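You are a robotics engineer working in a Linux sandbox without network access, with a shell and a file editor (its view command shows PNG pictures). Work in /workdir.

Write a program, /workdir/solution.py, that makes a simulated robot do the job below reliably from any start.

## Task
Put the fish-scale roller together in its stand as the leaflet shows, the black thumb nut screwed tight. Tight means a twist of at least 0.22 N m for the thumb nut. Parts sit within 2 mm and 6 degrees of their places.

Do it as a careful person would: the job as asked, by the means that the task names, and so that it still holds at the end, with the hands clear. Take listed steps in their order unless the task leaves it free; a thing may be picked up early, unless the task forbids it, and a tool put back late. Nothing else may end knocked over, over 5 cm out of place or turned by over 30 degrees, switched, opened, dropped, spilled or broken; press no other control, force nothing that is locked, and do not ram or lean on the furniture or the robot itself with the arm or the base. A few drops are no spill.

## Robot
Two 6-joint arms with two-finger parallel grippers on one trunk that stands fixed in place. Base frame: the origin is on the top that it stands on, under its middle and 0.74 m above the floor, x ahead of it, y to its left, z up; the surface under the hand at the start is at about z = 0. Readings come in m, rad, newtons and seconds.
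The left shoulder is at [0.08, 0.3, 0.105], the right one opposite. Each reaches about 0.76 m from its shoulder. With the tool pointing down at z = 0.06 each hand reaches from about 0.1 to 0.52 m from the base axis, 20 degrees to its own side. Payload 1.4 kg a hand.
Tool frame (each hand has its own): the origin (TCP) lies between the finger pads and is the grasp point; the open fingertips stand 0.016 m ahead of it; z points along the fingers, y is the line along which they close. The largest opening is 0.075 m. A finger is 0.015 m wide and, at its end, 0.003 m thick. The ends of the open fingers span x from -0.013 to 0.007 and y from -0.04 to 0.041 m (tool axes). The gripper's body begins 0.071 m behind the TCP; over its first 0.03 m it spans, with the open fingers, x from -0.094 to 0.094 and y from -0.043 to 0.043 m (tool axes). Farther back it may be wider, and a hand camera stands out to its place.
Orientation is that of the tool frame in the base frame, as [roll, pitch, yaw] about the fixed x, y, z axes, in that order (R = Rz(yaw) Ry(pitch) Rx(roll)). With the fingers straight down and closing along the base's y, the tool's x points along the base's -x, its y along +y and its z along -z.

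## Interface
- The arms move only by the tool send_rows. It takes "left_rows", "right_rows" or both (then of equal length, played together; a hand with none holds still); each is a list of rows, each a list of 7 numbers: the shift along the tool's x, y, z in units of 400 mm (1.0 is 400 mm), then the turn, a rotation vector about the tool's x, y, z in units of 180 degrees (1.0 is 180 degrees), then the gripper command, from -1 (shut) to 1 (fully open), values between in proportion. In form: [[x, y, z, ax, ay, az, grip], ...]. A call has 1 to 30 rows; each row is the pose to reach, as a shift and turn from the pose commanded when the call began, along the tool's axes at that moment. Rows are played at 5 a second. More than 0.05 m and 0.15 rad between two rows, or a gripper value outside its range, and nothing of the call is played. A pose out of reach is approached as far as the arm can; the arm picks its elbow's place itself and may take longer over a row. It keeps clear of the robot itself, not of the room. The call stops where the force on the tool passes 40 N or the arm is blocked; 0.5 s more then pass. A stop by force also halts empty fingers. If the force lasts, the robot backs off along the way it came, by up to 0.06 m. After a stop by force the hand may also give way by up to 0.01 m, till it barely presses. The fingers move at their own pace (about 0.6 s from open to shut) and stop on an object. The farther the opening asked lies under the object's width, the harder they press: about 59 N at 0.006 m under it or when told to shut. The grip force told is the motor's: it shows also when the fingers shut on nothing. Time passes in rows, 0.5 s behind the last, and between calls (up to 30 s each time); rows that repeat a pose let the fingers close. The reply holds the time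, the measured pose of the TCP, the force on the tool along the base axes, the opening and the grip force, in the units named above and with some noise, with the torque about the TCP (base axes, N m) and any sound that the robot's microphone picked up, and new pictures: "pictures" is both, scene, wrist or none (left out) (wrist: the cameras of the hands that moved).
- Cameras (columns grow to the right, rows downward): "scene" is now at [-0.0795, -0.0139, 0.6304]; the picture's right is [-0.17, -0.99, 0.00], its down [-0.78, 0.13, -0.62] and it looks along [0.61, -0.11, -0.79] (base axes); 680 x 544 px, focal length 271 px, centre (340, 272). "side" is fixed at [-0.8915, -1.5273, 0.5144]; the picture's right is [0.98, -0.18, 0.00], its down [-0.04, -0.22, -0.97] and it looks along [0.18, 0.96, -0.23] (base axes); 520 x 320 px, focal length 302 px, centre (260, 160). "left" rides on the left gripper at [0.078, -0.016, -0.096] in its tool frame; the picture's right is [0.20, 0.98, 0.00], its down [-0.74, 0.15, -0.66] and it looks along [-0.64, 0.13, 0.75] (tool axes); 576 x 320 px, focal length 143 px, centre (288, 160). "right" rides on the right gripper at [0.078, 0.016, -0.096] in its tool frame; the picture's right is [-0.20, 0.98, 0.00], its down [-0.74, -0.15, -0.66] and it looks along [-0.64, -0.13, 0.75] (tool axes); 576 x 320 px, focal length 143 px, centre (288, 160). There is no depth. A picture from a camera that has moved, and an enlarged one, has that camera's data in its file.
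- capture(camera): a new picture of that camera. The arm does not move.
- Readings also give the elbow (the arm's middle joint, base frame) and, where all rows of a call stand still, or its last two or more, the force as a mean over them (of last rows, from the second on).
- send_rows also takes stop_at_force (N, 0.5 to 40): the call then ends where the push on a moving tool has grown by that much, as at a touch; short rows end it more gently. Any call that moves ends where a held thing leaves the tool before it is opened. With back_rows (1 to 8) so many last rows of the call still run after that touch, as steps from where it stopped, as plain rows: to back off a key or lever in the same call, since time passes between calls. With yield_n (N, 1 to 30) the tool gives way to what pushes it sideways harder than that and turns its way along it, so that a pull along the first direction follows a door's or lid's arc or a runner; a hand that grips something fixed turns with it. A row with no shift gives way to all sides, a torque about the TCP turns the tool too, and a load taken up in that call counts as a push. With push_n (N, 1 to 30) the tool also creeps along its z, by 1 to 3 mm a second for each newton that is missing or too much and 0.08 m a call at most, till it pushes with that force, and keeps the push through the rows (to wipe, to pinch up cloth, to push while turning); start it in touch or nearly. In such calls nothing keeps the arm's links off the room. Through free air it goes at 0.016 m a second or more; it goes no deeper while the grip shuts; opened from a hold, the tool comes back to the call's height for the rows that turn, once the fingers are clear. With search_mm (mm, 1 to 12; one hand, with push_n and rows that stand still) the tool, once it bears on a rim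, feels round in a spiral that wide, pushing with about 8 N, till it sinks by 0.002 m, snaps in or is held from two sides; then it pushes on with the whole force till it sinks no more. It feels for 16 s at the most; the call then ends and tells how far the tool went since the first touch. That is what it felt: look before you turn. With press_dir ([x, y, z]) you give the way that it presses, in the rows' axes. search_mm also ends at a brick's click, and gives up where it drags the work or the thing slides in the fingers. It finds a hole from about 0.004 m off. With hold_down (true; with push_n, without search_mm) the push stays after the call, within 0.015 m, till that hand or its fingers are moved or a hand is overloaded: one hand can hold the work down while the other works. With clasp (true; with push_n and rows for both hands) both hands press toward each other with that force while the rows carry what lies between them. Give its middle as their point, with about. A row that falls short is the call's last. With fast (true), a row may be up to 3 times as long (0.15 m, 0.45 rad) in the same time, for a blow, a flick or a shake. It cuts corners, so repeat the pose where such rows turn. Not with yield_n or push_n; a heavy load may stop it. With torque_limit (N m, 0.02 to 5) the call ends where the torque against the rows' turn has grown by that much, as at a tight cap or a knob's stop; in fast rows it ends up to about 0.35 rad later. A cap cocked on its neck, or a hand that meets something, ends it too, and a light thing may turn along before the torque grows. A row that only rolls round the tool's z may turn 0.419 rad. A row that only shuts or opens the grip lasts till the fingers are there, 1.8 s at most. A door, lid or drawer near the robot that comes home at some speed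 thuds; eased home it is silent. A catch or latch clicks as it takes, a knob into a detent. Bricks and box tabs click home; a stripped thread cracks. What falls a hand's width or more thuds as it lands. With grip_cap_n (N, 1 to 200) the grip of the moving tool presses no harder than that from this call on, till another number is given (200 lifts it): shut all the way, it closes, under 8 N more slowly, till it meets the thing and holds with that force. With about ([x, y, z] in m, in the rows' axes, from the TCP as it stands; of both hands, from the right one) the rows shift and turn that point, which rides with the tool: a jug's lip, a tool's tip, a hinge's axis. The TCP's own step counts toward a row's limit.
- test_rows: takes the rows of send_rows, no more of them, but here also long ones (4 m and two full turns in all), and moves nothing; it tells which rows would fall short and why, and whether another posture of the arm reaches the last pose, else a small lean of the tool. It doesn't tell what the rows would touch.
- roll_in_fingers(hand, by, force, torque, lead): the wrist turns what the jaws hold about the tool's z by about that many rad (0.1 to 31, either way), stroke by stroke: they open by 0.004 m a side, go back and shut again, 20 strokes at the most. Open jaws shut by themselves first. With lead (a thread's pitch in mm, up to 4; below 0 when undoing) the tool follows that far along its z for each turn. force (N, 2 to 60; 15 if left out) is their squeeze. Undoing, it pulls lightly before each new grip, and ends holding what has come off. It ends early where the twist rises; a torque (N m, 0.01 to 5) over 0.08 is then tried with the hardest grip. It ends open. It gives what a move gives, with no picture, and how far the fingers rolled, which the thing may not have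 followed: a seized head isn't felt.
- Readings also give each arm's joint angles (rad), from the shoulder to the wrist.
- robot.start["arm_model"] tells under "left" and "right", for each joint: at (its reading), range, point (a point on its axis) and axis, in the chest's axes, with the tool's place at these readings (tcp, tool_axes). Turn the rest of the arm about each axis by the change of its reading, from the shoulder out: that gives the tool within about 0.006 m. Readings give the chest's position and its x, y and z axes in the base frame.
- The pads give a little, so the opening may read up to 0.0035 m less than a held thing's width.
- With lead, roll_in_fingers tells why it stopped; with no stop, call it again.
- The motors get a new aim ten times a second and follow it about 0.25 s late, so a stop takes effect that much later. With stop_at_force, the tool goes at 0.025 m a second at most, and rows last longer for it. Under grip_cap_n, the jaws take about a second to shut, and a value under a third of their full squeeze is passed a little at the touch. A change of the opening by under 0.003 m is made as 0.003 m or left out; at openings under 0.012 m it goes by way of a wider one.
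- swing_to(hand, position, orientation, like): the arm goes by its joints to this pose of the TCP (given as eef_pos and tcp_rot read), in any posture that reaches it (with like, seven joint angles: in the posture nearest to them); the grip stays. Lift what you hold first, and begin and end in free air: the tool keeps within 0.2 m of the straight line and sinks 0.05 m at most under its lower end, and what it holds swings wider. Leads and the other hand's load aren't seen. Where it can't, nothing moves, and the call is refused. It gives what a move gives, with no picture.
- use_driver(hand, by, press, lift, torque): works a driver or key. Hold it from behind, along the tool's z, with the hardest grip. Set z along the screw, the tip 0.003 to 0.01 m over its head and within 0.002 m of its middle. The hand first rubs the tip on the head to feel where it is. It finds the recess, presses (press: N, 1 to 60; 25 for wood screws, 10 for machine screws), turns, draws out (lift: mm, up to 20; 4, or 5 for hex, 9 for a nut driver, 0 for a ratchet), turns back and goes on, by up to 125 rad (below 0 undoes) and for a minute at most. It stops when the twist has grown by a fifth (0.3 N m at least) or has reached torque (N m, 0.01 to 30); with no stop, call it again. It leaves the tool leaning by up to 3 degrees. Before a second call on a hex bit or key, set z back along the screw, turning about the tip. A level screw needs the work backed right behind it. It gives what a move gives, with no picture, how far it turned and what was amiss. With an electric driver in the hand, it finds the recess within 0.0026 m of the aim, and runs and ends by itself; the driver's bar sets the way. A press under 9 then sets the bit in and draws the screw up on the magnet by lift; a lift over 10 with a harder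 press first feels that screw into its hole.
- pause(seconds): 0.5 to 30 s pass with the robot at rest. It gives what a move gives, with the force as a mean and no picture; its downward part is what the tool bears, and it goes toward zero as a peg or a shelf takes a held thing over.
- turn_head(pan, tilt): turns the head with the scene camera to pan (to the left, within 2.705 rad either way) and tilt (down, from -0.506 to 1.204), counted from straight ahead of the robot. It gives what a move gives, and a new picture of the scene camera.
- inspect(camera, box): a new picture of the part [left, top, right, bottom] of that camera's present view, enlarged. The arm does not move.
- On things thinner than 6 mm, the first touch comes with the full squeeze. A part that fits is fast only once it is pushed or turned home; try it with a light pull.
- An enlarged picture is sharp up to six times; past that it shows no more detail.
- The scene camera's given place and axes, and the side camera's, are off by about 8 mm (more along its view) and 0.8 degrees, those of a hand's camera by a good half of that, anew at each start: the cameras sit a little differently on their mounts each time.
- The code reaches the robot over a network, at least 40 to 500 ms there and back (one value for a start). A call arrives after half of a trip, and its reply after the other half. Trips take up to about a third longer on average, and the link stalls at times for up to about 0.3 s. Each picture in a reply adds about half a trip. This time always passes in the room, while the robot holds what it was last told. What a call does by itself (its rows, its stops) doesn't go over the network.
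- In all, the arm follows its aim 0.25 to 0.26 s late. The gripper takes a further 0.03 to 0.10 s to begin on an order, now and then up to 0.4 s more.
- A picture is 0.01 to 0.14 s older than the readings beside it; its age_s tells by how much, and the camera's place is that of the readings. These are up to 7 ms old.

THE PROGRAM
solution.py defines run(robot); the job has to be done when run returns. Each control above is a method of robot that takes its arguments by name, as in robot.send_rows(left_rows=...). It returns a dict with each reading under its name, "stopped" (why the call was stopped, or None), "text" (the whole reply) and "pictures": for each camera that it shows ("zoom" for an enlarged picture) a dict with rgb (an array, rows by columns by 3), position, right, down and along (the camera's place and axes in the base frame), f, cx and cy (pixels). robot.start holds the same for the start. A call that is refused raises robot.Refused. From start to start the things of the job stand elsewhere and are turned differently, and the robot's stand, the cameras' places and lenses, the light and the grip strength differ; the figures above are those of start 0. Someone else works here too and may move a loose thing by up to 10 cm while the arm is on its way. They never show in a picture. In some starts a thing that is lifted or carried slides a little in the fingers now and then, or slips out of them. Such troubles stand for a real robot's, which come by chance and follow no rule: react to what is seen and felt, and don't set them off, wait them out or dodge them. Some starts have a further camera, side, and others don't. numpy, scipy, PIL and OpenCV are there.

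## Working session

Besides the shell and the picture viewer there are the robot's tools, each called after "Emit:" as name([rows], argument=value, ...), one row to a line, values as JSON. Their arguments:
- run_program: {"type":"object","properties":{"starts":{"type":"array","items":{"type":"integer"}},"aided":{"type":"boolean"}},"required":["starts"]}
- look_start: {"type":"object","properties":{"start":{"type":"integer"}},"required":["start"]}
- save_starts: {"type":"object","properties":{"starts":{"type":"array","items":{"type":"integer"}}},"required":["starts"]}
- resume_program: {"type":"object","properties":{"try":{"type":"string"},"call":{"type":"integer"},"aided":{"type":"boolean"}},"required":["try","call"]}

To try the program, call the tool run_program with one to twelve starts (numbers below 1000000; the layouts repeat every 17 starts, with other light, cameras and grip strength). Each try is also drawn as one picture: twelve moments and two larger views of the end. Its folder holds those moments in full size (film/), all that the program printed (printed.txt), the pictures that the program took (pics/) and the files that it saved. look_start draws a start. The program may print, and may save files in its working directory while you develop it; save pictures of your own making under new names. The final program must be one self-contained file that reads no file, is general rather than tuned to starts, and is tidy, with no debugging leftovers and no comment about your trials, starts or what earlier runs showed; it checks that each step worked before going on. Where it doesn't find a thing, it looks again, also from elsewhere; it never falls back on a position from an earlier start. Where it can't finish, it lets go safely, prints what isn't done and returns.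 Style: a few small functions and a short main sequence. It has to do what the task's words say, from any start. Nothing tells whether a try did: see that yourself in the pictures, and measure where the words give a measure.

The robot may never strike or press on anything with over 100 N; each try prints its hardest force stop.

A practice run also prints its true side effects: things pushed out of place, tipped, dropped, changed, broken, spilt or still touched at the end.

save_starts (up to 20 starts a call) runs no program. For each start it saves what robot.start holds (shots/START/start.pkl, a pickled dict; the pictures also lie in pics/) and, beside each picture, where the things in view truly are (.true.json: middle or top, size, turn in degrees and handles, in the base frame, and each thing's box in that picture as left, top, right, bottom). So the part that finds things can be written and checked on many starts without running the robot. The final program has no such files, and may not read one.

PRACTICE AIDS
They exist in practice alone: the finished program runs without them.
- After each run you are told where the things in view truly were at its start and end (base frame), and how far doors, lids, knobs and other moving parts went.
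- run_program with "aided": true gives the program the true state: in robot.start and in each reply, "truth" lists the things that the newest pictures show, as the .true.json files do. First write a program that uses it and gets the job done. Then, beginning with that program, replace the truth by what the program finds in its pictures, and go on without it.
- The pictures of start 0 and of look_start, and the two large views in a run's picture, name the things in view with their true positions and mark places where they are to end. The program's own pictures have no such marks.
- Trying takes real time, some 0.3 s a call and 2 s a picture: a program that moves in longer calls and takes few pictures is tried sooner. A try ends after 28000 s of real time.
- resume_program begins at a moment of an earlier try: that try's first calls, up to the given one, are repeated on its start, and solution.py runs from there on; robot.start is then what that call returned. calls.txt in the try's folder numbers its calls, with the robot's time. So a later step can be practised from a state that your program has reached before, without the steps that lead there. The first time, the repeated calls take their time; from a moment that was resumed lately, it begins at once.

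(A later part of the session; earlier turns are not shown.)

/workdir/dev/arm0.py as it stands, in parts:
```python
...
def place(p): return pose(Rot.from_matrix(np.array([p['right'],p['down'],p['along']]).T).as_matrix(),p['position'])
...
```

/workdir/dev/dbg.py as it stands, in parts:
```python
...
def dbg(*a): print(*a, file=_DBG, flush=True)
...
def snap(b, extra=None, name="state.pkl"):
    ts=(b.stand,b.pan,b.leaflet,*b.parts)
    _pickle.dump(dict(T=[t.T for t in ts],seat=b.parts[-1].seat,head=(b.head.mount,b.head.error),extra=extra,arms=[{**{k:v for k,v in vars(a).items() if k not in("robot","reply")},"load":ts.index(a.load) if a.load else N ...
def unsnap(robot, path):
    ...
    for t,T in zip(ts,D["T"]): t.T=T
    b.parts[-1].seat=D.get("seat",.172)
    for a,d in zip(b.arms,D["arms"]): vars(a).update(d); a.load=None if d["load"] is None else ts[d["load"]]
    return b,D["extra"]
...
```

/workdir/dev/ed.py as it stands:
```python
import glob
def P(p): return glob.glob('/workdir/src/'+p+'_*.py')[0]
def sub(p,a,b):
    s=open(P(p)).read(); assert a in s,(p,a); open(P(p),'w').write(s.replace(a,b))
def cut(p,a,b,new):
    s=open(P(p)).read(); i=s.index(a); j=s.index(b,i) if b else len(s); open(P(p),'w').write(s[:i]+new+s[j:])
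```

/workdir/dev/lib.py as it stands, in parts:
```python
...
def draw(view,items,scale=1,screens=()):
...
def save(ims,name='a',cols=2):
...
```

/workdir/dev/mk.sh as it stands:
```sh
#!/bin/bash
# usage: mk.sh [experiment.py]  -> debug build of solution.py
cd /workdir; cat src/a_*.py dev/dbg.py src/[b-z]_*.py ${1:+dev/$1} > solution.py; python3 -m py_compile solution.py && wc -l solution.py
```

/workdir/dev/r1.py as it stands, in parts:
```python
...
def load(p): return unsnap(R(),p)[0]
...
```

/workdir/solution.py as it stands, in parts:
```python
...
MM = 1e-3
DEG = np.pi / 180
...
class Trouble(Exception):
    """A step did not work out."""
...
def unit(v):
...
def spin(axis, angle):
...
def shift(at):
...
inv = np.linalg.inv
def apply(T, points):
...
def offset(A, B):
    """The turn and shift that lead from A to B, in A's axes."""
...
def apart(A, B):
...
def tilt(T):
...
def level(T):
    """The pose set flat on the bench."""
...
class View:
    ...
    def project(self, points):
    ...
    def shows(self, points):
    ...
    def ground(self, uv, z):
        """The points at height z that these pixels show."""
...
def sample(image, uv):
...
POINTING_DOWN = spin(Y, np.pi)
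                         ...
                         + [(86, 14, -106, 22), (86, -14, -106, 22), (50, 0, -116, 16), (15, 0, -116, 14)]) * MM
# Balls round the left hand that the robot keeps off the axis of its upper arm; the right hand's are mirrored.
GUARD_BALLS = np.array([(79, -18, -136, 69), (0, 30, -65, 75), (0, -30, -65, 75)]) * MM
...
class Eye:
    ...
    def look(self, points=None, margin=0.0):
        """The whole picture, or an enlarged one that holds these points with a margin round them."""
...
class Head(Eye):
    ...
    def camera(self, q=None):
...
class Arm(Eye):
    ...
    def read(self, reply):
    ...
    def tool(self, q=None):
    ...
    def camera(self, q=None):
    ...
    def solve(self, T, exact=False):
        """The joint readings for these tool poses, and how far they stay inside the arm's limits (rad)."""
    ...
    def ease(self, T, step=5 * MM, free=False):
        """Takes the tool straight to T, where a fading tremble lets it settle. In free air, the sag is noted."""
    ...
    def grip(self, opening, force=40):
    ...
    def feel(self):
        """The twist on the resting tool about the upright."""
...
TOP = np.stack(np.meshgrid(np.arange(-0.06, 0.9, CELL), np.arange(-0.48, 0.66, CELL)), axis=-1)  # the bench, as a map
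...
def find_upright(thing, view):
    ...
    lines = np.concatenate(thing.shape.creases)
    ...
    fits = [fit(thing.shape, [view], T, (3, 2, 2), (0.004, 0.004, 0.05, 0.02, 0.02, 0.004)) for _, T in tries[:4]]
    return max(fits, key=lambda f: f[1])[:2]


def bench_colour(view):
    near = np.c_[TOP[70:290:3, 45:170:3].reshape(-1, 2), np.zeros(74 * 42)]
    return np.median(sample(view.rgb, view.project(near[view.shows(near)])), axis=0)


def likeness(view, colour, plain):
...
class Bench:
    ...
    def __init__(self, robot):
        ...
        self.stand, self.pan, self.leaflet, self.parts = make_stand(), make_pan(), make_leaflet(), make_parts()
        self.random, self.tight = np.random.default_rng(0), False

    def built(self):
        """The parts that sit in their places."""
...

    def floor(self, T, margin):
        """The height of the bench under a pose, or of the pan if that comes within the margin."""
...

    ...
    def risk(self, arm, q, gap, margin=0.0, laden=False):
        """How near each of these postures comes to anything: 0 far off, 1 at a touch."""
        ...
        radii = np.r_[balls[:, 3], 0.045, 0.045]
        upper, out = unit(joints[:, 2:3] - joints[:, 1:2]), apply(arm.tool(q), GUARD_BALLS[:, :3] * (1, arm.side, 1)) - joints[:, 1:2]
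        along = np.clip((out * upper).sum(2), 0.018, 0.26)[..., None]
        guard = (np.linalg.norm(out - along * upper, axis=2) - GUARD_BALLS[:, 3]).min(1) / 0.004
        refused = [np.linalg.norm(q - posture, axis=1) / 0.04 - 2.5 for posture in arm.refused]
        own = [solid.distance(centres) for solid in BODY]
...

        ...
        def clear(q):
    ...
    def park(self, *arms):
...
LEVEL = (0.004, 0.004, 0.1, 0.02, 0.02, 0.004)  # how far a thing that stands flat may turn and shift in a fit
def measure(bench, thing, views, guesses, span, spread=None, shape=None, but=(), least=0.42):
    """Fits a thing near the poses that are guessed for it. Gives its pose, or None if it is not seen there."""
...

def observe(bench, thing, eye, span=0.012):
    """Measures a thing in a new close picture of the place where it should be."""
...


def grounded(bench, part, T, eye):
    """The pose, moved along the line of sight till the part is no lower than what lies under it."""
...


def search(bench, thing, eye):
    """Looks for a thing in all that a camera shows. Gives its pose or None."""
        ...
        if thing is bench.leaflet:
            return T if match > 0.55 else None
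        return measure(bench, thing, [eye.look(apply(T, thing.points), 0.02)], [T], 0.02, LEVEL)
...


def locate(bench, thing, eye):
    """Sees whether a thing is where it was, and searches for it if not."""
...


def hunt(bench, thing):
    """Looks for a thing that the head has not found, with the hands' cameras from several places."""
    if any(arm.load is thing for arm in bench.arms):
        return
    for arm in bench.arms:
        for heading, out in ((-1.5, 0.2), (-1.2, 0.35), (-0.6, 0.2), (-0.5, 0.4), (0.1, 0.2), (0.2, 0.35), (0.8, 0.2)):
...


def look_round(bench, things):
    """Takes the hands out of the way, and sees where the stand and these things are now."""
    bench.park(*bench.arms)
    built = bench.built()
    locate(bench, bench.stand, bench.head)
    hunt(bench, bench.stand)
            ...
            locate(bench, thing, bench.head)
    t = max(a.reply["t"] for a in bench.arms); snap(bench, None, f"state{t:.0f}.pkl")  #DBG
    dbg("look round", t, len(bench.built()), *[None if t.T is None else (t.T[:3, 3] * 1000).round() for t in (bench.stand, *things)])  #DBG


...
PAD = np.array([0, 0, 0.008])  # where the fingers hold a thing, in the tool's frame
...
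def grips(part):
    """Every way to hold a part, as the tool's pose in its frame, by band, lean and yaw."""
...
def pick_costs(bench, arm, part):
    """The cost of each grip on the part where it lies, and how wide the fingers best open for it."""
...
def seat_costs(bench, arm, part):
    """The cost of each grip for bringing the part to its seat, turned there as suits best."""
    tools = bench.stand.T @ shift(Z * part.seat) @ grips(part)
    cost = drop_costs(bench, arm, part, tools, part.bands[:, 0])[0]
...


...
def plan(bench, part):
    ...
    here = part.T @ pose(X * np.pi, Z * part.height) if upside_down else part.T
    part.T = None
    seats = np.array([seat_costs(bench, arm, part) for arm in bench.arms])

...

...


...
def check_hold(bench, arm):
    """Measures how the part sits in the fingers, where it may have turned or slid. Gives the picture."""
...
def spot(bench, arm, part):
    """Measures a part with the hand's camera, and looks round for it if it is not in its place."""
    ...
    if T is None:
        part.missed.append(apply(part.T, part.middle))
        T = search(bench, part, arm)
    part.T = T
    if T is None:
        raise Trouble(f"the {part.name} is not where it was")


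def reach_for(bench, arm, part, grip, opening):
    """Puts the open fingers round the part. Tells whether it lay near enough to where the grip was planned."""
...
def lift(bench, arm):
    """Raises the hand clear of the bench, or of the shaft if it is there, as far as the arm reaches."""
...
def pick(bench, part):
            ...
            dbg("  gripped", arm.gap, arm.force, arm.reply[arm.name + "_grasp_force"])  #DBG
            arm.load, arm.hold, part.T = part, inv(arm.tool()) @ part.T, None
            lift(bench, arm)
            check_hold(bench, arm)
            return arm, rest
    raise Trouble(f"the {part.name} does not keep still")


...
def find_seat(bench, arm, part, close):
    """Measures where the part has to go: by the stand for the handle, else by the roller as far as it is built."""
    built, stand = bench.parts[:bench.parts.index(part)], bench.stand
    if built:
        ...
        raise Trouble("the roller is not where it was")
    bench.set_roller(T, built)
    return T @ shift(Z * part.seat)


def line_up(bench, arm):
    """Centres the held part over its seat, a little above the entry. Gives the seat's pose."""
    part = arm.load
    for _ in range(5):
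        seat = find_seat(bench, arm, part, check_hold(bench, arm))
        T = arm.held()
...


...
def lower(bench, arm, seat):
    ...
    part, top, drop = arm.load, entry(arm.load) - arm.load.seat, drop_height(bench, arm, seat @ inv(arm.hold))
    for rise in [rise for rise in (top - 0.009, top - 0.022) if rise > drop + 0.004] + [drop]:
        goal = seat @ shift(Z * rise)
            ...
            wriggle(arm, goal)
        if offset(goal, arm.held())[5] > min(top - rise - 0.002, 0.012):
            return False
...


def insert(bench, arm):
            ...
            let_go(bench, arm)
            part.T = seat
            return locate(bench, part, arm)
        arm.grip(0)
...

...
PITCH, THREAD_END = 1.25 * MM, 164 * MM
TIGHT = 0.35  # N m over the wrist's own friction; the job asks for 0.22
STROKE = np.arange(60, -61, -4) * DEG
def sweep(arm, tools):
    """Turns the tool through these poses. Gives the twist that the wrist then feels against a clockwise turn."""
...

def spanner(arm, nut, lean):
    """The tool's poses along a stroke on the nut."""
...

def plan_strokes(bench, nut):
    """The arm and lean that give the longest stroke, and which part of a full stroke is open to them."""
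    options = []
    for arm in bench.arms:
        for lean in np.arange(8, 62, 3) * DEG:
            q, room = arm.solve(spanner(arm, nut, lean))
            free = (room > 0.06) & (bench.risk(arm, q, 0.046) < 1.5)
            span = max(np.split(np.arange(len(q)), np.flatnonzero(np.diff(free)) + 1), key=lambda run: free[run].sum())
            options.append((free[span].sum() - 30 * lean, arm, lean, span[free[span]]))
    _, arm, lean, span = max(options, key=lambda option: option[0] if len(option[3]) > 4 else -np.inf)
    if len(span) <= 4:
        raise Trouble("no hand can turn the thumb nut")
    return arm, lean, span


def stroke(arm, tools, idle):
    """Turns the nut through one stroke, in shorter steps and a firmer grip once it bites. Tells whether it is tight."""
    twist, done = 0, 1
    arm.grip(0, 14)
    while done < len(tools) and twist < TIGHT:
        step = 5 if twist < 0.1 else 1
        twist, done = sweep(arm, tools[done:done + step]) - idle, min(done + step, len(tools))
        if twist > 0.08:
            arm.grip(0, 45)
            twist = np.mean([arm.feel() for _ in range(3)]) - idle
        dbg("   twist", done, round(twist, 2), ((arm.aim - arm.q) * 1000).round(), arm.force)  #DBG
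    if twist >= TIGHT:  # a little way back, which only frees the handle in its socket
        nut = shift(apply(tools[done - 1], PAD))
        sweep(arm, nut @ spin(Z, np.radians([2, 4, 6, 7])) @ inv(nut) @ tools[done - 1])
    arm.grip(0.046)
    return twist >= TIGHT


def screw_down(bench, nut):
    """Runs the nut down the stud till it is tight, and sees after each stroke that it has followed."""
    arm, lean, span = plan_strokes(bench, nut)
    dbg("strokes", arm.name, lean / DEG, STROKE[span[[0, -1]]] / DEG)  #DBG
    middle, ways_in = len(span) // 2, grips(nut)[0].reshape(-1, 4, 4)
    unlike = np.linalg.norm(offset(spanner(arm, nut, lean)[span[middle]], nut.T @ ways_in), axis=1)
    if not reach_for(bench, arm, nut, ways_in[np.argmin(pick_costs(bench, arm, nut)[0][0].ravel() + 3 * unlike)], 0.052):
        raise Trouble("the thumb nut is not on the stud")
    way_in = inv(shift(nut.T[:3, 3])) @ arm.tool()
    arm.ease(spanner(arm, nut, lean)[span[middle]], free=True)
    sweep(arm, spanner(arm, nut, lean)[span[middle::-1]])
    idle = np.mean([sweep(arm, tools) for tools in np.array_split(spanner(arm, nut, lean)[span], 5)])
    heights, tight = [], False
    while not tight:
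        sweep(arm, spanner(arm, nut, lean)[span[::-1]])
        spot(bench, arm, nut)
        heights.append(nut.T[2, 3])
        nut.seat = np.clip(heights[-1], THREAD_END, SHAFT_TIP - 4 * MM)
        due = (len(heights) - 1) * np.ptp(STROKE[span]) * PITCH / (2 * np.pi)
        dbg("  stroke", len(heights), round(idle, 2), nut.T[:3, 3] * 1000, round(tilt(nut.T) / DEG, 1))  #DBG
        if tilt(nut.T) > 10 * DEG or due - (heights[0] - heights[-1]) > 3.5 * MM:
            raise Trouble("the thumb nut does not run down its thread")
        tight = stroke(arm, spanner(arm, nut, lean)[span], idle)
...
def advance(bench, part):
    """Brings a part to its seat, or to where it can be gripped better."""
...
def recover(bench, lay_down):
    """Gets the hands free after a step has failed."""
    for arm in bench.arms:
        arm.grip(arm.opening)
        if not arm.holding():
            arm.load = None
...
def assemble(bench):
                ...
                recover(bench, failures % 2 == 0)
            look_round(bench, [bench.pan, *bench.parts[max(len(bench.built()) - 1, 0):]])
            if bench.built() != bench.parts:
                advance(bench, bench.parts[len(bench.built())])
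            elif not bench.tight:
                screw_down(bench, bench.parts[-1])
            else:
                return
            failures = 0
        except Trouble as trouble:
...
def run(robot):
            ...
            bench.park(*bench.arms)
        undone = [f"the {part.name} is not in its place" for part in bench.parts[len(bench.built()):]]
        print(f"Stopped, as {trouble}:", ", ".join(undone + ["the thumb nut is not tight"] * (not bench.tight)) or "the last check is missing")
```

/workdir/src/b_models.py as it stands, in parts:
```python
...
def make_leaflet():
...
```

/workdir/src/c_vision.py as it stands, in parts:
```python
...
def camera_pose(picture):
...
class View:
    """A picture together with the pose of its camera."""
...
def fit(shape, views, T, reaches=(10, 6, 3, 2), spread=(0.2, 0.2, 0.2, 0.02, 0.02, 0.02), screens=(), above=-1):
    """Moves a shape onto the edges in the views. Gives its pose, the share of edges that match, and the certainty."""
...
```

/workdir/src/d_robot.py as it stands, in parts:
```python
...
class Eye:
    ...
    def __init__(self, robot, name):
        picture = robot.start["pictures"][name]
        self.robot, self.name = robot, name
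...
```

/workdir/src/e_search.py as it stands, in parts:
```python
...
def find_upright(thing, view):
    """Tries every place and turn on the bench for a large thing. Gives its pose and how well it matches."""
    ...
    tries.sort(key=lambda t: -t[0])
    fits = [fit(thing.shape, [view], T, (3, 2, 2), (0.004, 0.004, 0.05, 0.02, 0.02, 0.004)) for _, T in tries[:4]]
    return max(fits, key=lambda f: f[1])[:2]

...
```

```bash
cd /workdir/dev; cat > e_.py <<'E'
from ed import *
cut('f','''        self.random, self.tight''','    def floor','''        self.built, self.offered, self.tight = [], None, False  # the parts seen in their places, and the last one brought there
        self.random = np.random.default_rng(0)

    def to_do(self):
        return self.parts[len(self.built):]

    def in_hand(self, thing):
        return any(arm.load is thing for arm in self.arms)

    def seat(self, part):
        return self.stand.T @ shift(Z * part.seat)

    def set_roller(self, T):
        self.stand.T = T
        for part in self.built:
            part.T = self.seat(part)

''')
cut('f','''        upper, out = unit(joints''','''        refused = [''','''        guards = apply(arm.tool(q), GUARD_BALLS[:, :3] * (1, arm.side, 1))
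        upper, out = unit(joints[:, 2:3] - joints[:, 1:2]), guards - joints[:, 1:2]
        to_upper_arm = np.linalg.norm(out - np.clip((out * upper).sum(2), 0.018, 0.26)[..., None] * upper, axis=2)
        to_other_arm = np.linalg.norm(guards[..., :2] - arm.points[0, :2] * (1, -1), axis=2) - 0.088
        guard = (np.minimum(to_upper_arm, to_other_arm) - GUARD_BALLS[:, 3]).min(1) / 0.004
''')
sub('d','keeps off the axis of its upper arm;','keeps off its arms;')
sub('e','''def bench_colour(view):
    near = np.c_[TOP[70:290:3, 45:170:3].reshape(-1, 2), np.zeros(74 * 42)]
    return np.median(sample(view.rgb, view.project(near[view.shows(near)])), axis=0)
''','''def bench_colour(view):
    near = np.pad(TOP[70:290:3, 45:170:3].reshape(-1, 2), ((0, 0), (0, 1)))
    near = near[view.shows(near)]
    return np.median(sample(view.rgb, view.project(near)) if len(near) else view.rgb.reshape(-1, 3), axis=0)
''')
cut('g','def locate(','def hunt(','''def confirm(bench, thing, eye):
    """Sees whether a thing is where it should be. If it is not, its pose becomes None."""
    T = None if thing.T is None else observe(bench, thing, eye, 0.5)
    if T is not None and isinstance(thing, Part):
        across_view = np.cross(apply(T - thing.T, thing.middle), unit((T - eye.camera())[:3, 3]))
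        T = thing.T if np.linalg.norm(across_view) < 4.5 * MM and tilt(inv(T) @ thing.T) < 15 * DEG else None
    thing.T = T


def locate(bench, thing):
    confirm(bench, thing, bench.head)
    if thing.T is None and not bench.in_hand(thing):
        thing.T = search(bench, thing, bench.head)


def check_seat(bench, eye):
    """Counts the part that was last brought to the roller as built, if the camera sees it in its place."""
    part = bench.offered
    if part in bench.to_do() and part.T is None and not bench.in_hand(part):
        part.T = bench.seat(part)
        confirm(bench, part, eye)
        if part.T is not None:
            bench.built.append(part)


''')
cut('g','def observe(','def grounded(','''def observe(bench, thing, eye, least=0.42):
    """Measures a thing in a new close picture of the place where it should be."""
    view = eye.look(apply(thing.T, thing.points), 0.016)
    guess, spread = (thing.T, None) if isinstance(thing, Part) else (level(thing.T), LEVEL)
    return measure(bench, thing, [view], [guess], 0.012, spread, but=[bench.pan], least=least)


''')
sub('g','''    if any(arm.load is thing for arm in bench.arms):
        return
''','''    if thing.T is not None or bench.in_hand(thing):
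        return
''')
cut('g','''    built = bench.built()
    locate''','''    t = max(a.reply''','''    locate(bench, bench.stand)
    hunt(bench, bench.stand)
    bench.set_roller(bench.stand.T)
    check_seat(bench, bench.head)
    for thing in things:
        locate(bench, thing)
''')
sub('g','len(bench.built())','len(bench.built)')
sub('i','built, stand = bench.parts[:bench.parts.index(part)], bench.stand','built, stand = bench.built, bench.stand')
sub('i','''    bench.set_roller(T, built)
    return T @ shift(Z * part.seat)''','''    bench.set_roller(T)
    return bench.seat(part)''')
sub('i','''    for rise in [rise for rise in (top - 0.009, top - 0.022) if rise > drop + 0.004] + [drop]:''','''    stages = [(rise, 7 * MM) for rise in (top - 0.009, top - 0.022) if rise > drop + 0.004]
    for rise, slack in stages + [(drop, (10 if part.turns == 4 else 4.2) * MM)]:''')
sub('i','> min(top - rise - 0.002, 0.012):','> slack:')
sub('i','''    part = arm.load
    for _ in range(3):
        seat''','''    part = bench.offered = arm.load
    for _ in range(3):
        seat''')
sub('i','''            part.T = seat
            return locate(bench, part, arm)''','''            part.T = None
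            return check_seat(bench, arm)''')
sub('i','''            arm.load, arm.hold, part.T = part, inv(arm.tool()) @ part.T, None
            lift(bench, arm)
            check_hold(bench, arm)
''','''            part.missed.append(apply(part.T, part.middle))
            arm.load, arm.hold, part.T = part, inv(arm.tool()) @ part.T, None
            lift(bench, arm)
            check_hold(bench, arm)
            part.missed.clear()
''')
sub('h','bench.stand.T @ shift(Z * part.seat) @','bench.seat(part) @')
cut('j','def stroke(',None,'''def stroke(arm, tools, idle):
    """Turns the nut through one stroke, in short steps and a firm grip once it bites. Tells whether it is tight."""
    twist, done, squeeze = 0, 1, 0
    while done < len(tools) and twist < TIGHT:
        step, force = (5, 18) if twist < 0.1 else (1, 45)
        if force != squeeze:
            arm.grip(0, force)
        twist, done, squeeze = sweep(arm, tools[done:done + step]) - idle, min(done + step, len(tools)), force
        if twist > 0.08:
            twist = np.mean([arm.feel() for _ in range(3)]) - idle
        dbg("   twist", done, round(twist, 2), ((arm.aim - arm.q) * 1000).round(), arm.force, *re.findall("crack", arm.reply["text"]))  #DBG
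    if twist >= TIGHT:  # a little way back, which only frees the handle in its socket
        nut = shift(apply(tools[done - 1], PAD))
        sweep(arm, nut @ spin(Z, np.radians([2, 4, 6, 7])) @ inv(nut) @ tools[done - 1])
    arm.grip(0.046)
    return twist >= TIGHT


def reach_nut(bench, arm, nut, tool):
    """Puts the open fingers round the nut on its stud, as nearly in this pose as a clear way in allows."""
    planned, ways_in = nut.T, grips(nut)[0].reshape(-1, 4, 4)
    unlike = np.linalg.norm(offset(tool, planned @ ways_in), axis=1)
    if not reach_for(bench, arm, nut, ways_in[np.argmin(pick_costs(bench, arm, nut)[0][0].ravel() + 3 * unlike)], 0.052):
        raise Trouble("the thumb nut is not on the stud")
    bench.set_roller(shift((nut.T - planned)[:3, 3]) @ bench.stand.T)


def screw_down(bench, nut):
    """Runs the nut down the stud till it is tight, and sees after each stroke that it has followed."""
    arm, tools = plan_strokes(bench, nut)
    middle = len(tools) // 2

    def on_nut(T):
        return shift(nut.T[:3, 3]) @ T

    reach_nut(bench, arm, nut, on_nut(tools[middle]))
    way_out = shift(-nut.T[:3, 3]) @ arm.tool()
    arm.ease(on_nut(tools[middle]), free=True)
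    sweep(arm, on_nut(tools[middle::-1]))
    idle = np.mean([sweep(arm, piece) for piece in np.array_split(on_nut(tools), 5)])
    first_seat, heights, tight = nut.seat, [], False
    while not tight:
        sweep(arm, on_nut(tools[::-1]))
        spot(bench, arm, nut)
        heights.append(nut.T[2, 3])
        sunk, due = heights[0] - heights[-1], (len(heights) - 1) * np.ptp(tools[:, 2, 3])
        dbg("  stroke", len(heights), round(idle, 2), nut.T[:3, 3] * 1000, round(tilt(nut.T) / DEG, 1))  #DBG
        if tilt(nut.T) > 10 * DEG or apart(nut.T, bench.seat(nut)) > 0.025 or due - sunk > 3.5 * MM:
            raise Trouble("the thumb nut does not run down its thread")
        nut.seat = max(first_seat - sunk, THREAD_END)
        tight = stroke(arm, on_nut(tools), idle)
    if nut.seat > THREAD_END + 4 * MM:
        raise Trouble("the thumb nut sticks above the disc")
    bench.tight = True
    arm.ease(on_nut(way_out))
    lift(bench, arm)


''')
cut('j','def spanner(','def stroke(','''def plan_strokes(bench, nut):
    """The arm that has room for the longest and most upright stroke, and the tool's poses along it, counted from the nut."""
    options, pads = [], shift(np.outer(0.011 + PITCH * STROKE / (2 * np.pi), Z))
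    for arm in bench.arms:
        heading = np.arctan2(*(nut.T[:3, 3] - arm.points[0])[1::-1])
        for lean in np.arange(8, 62, 3) * DEG:
            tools = pads @ spin(Z, heading + STROKE) @ spin(Y, -lean) @ POINTING_DOWN @ shift(-PAD)
            q, room = arm.solve(shift(nut.T[:3, 3]) @ tools)
            free = (room > 0.06) & (bench.risk(arm, q, 0.046) < 1.5)
            for span in np.split(np.arange(len(q)), np.flatnonzero(np.diff(free)) + 1):
                if free[span].sum() > 4:
                    options.append((len(span) - 30 * lean, arm, tools[span]))
    if not options:
        raise Trouble("no hand can turn the thumb nut")
    o = max(options, key=lambda option: option[0]); dbg("strokes", o[1].name, round((len(o[2]) - o[0]) / 30 / DEG), len(o[2]))  #DBG
    return max(options, key=lambda option: option[0])[1:]


''')
sub('k','bench.stand.T @ shift(Z * part.seat) @','bench.seat(part) @')
sub('k','''    """Gets the hands free after a step has failed."""
''','''    """Gets the hands free after a step has failed."""
    if not bench.to_do() and not bench.tight:
        bench.built.pop().T = None  # a loose nut may have come off
''')
sub('k','''            look_round(bench, [bench.pan, *bench.parts[max(len(bench.built()) - 1, 0):]])
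            if bench.built() != bench.parts:
                advance(bench, bench.parts[len(bench.built())])
            elif not bench.tight:
                screw_down(bench, bench.parts[-1])
            else:
                return
''','''            if bench.tight:
                return bench.park(*bench.arms)
            look_round(bench, [bench.pan, *bench.to_do()])
            if bench.to_do():
                advance(bench, bench.to_do()[0])
            else:
                screw_down(bench, bench.parts[-1])
''')
sub('k','bench.parts[len(bench.built()):]','bench.to_do()')
sub('k','"the last check is missing"','"a hand is not clear"')
s=open('dbg.py').read()
s=s.replace('seat=b.parts[-1].seat,','seat=b.parts[-1].seat,built=len(b.built),').replace('''    b.parts[-1].seat=D.get("seat",.172)''','''    b.parts[-1].seat=D.get("seat",.172); b.built=b.parts[:D.get("built",0)]; b.offered=(b.built or [None])[-1]''')
open('dbg.py','w').write(s)
E
python3 e_.py; ./mk.sh; grep -n "built()\|takewhile" ../solution.py; python3 -m pyflakes ../solution.py 2>&1 | head -5
```

```text
1467 solution.py
9:from itertools import takewhile
python3.13: No module named pyflakes
```

View /workdir/runs/032_start29/film.png

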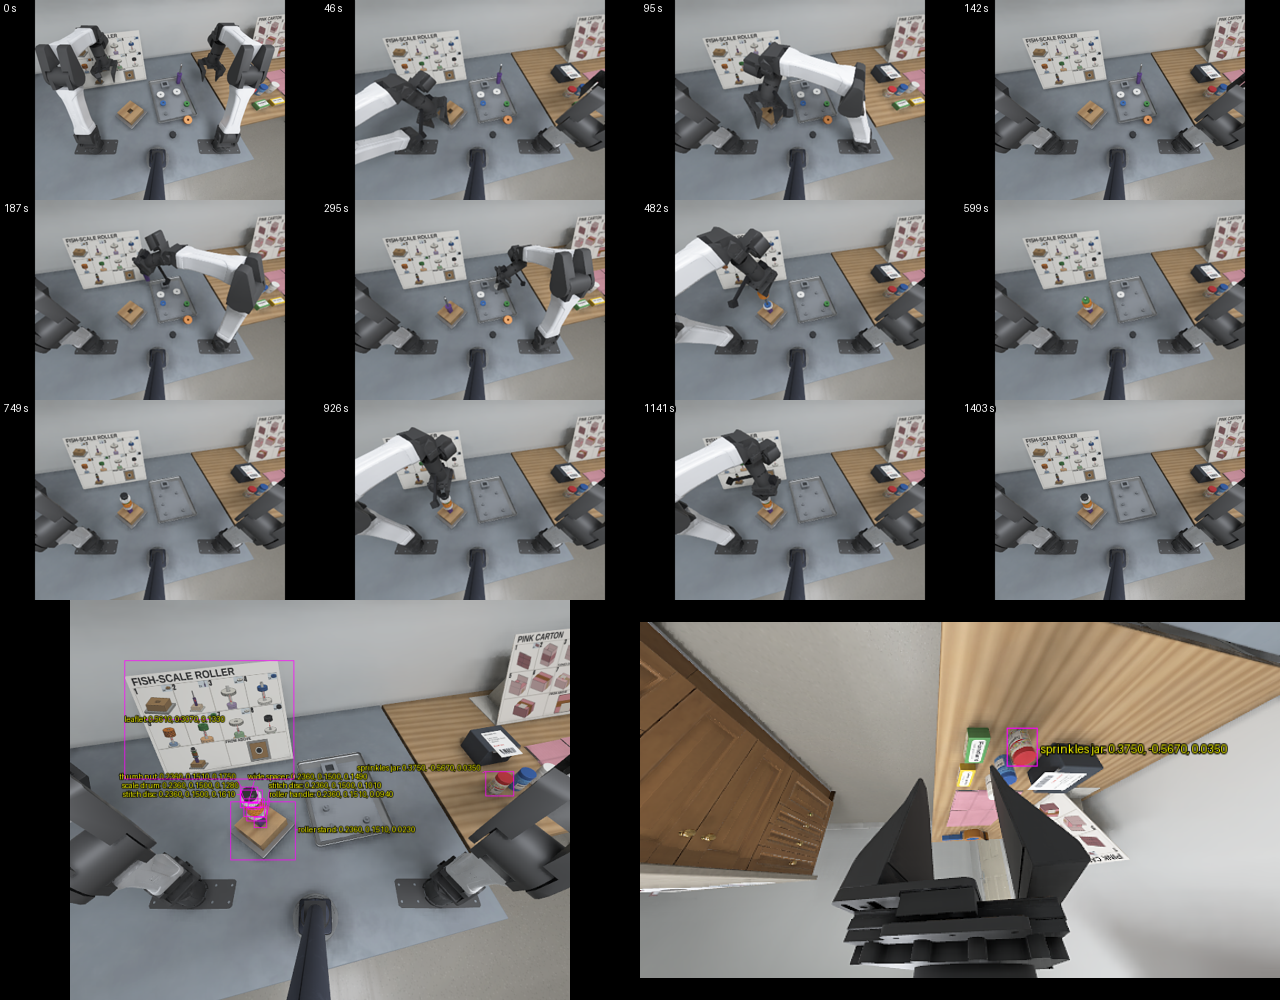

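```bash
cd /workdir/dev; sed -i '/^from itertools import takewhile/d' ../src/a_*; ./mk.sh; cat > l9.py <<'E'
from lib import *
ims=[]
for s in range(17):
    st=pickle.load(open(f'/workdir/shots/{s}/start.pkl','rb'))
    fs=sorted(glob.glob(f'/workdir/runs/03[12]_start{s+17}/pics/*scene.png'))
    f=fs[0] if len(fs)<2 else fs[1]; p=json.load(open(f[:-4]+'.json')); im=np.array(Image.open(f).convert('RGB'))
    D=pickle.load(open(sorted(glob.glob(f[:f.index('pics')]+'state*.pkl'),key=lambda f:int(f.split('state')[1][:-4]))[0],'rb')); T=D['T'][2]
    if T is None: print(s,'none'); continue
    v=View(dict(rgb=im,f=st['pictures']['scene']['f'],cx=340,cy=272),D['head'][0])
    c=np.array([(x,0.4545*up-96.5,0.892*up) for x,up in ((-215,280),(215,280),(215,0),(-215,0))])*MM
    H=cv2.getPerspectiveTransform(np.float32(v.project(apply(T,c))),np.float32([(0,0),(260,0),(260,170),(0,170)]))
    ims.append(cv2.warpPerspective(im,H,(260,170),flags=cv2.INTER_CUBIC))
save(ims,'a',6)
E
python3 l9.py; ls ../pics | head -40
```

```text
1466 solution.py
0 none
9 none
a.png
a0.png
a9.png
all0.png
all1.png
all2.png
b.png
b0.png
b9.png
m1.png
m2.png
```

View /workdir/pics/a.png

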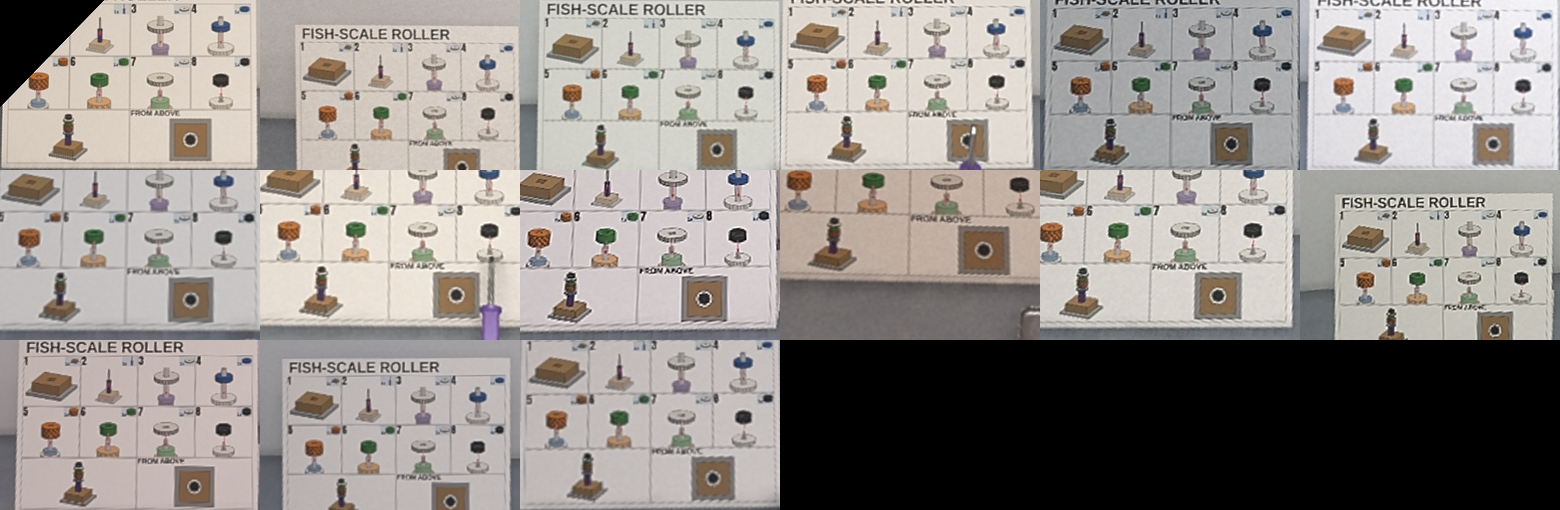

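```bash
cd /workdir/runs; for d in 03[12]*; do echo -n "${d:9}: "; grep "search leaflet" $d/dbg.txt | awk '{printf "%s ",$NF}'; echo -n "pan "; grep "measure pan" $d/dbg.txt | awk '{print $4}' | sort -n | head -1 | tr '\n' ' '; echo -n "| "; done; echo; grep "search leaflet" 031_start{17,26}/dbg.txt; python3 - <<'E'
import json
for s in (0,9): print([(t['centre'],t['yaw']) for t in json.load(open(f'/workdir/shots/{s}/pics/000_scene.true.json'))['things'] if t['name']=='leaflet'])
E
```

```text
17: 0.33 0.77 pan 0.78 | 18: 0.77 0.74 pan 0.80 | 19: 0.83 0.75 pan 0.74 | 20: 0.8 0.74 pan 0.73 | 22: 0.78 0.73 0.82 pan 0.82 | 24: 0.75 0.75 pan 0.73 | 25: 0.76 0.75 pan 0.75 | 26: 0.5 0.84 0.81 0.82 pan 0.48 | 28: 0.78 0.84 pan 0.74 | 30: 0.74 0.78 pan 0.75 | 32: 0.78 0.78 pan 0.82 | 33: 0.79 0.75 0.77 pan 0.77 | 18: 0.77 0.76 pan 0.80 | 19: 0.82 0.76 pan 0.75 | 21: 0.82 0.77 pan 0.62 | 22: 0.78 0.79 pan 0.82 | 23: 0.78 0.8 pan 0.78 | 25: 0.77 0.76 pan 0.75 | 27: 0.79 0.73 pan 0.81 | 28: 0.76 0.81 pan 0.74 | 29: 0.75 0.74 pan 0.77 | 30: 0.75 0.77 pan 0.75 | 31: 0.8 0.74 pan 0.71 | 33: 0.79 0.76 pan 0.77 | 
031_start17/dbg.txt:search leaflet scene [532.62 104.72  -1.07] 0.33
031_start17/dbg.txt:search leaflet scene [657.44 101.55  -1.54] 0.77
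031_start26/dbg.txt:search leaflet scene [669.25  93.45   0.7 ] 0.5
031_start26/dbg.txt:search leaflet scene [655.5  102.96   5.88] 0.84
031_start26/dbg.txt:search leaflet scene [655.38  91.85   4.7 ] 0.81
031_start26/dbg.txt:search leaflet scene [653.26 101.04   5.66] 0.82
[([0.651, 0.102, 0.133], -83.0)]
[([0.658, 0.105, 0.133], -96.0)]
```

```bash
cd /workdir/dev; cat > e_.py <<'E'
from ed import *
sub('e','''    fits = [fit(thing.shape, [view], T, (3, 2, 2), (0.004, 0.004, 0.05, 0.02, 0.02, 0.004)) for _, T in tries[:4]]
''','''    fits = [fit(thing.shape, [view], T, reaches, (0.015, 0.015, 0.05, 0.02, 0.02, 0.008))
            for _, T in tries[:6] for reaches in ((3, 2, 2), (8, 6, 4, 3, 2, 2))]
''')
E
cat > l10.py <<'E'
from r1 import *
for d in ['031_start17','031_start26','032_start18','032_start29']:
    f=sorted(glob.glob(f'/workdir/runs/{d}/pics/*scene.png'))[1]; p=json.load(open(f[:-4]+'.json')); p['rgb']=np.array(Image.open(f).convert('RGB'))
    v=View(p,camera_pose(p)); T,m=find_upright(make_leaflet(),v); print(d,T[:3,3]*1000,round(tilt(T)/DEG,1),round(m,2))
E
python3 e_.py; time python3 l10.py
```

```text
031_start17 [648.54  96.97   5.46] 0.3 0.56
031_start26 [683.29  89.88   1.29] 0.3 0.6
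032_start18 [468.08 318.49   4.79] 1.2 0.84
032_start29 [571.2  316.18   1.25] 0.9 0.78
real	0m42.428s
user	0m41.688s
sys	0m0.173s
```

```bash
cd /workdir/dev; sed -i 's/(0.015, 0.015, 0.05, 0.02, 0.02, 0.008)/(0.04, 0.04, 0.08, 0.04, 0.04, 0.025)/' ../src/e_*; cat >> l10.py <<'E'
    ims=globals().get('ims',[])+[draw(v,[(make_leaflet().shape,T,(255,0,0))])[:300,:380]]
save(ims,'a',4)
E
python3 l10.py
```

```text
031_start17 [647.94  97.32   5.75] 0.6 0.55
031_start26 [654.05  99.1   13.8 ] 1.5 0.61
032_start18 [469.32 317.5    3.88] 1.9 0.86
032_start29 [561.02 310.72  10.81] 2.0 0.85
```

View /workdir/pics/a.png

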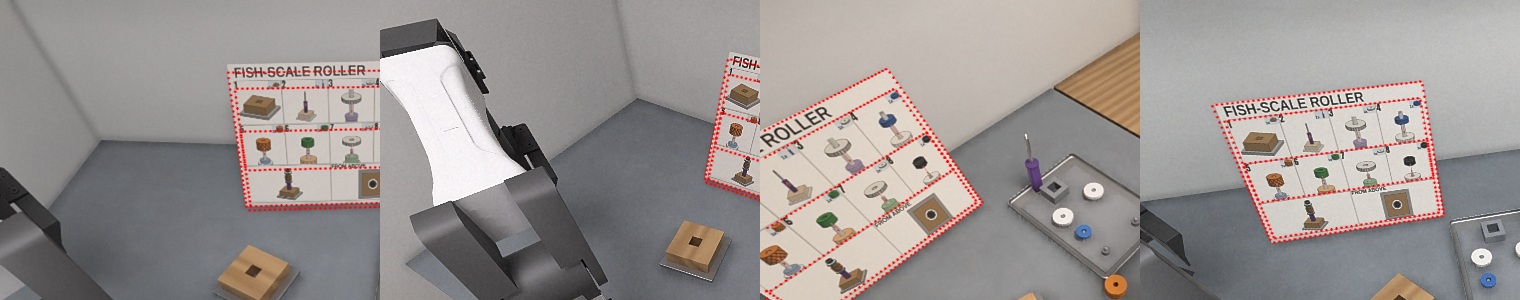

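```bash
cd /workdir/dev; cat > e_.py <<'E'
from ed import *
sub('e','''    return max(fits, key=lambda f: f[1])[:2]
''','''    T, match, _ = max(fits, key=lambda f: f[1])
    return level(shift(view.ground(view.project(T[:3, 3]), 0) - T[:3, 3]) @ T), match
''')
sub('g','match > 0.55 else','match > 0.45 else')
sub('k','[bench.pan, *bench.to_do()]','[bench.leaflet, bench.pan, *bench.to_do()]')
E
python3 e_.py; ./mk.sh; python3 l10.py; cat > und.py <<'E'
import ast,builtins,sys
t=ast.parse(open('/workdir/solution.py').read()); names=set(dir(builtins)); used=set(); attrs=set(); defs=set()
for n in ast.walk(t):
    if isinstance(n,(ast.FunctionDef,ast.ClassDef)): names.add(n.name); defs.add(n.name)
    elif isinstance(n,ast.arg): names.add(n.arg)
    elif isinstance(n,ast.alias): names.add(n.asname or n.name); defs.add(n.asname or n.name)
    elif isinstance(n,ast.ExceptHandler): names.add(n.name)
    elif isinstance(n,ast.Attribute): attrs.add(n.attr)
    elif isinstance(n,ast.Name): (used if isinstance(n.ctx,ast.Load) else names).add(n.id); defs.add(n.id)
print('undefined',used-names,'unused',defs-used-attrs)
E
python3 und.py
```

```text
1468 solution.py
031_start17 [654.69  98.16   0.  ] 0.0 0.55
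031_start26 [670.8  100.74   0.  ] 0.0 0.61
032_start18 [472.88 319.64   0.  ] 0.0 0.86
032_start29 [572.35 316.2    0.  ] 0.0 0.85
undefined set() unused {'_', 'unsnap', 'run'}
```

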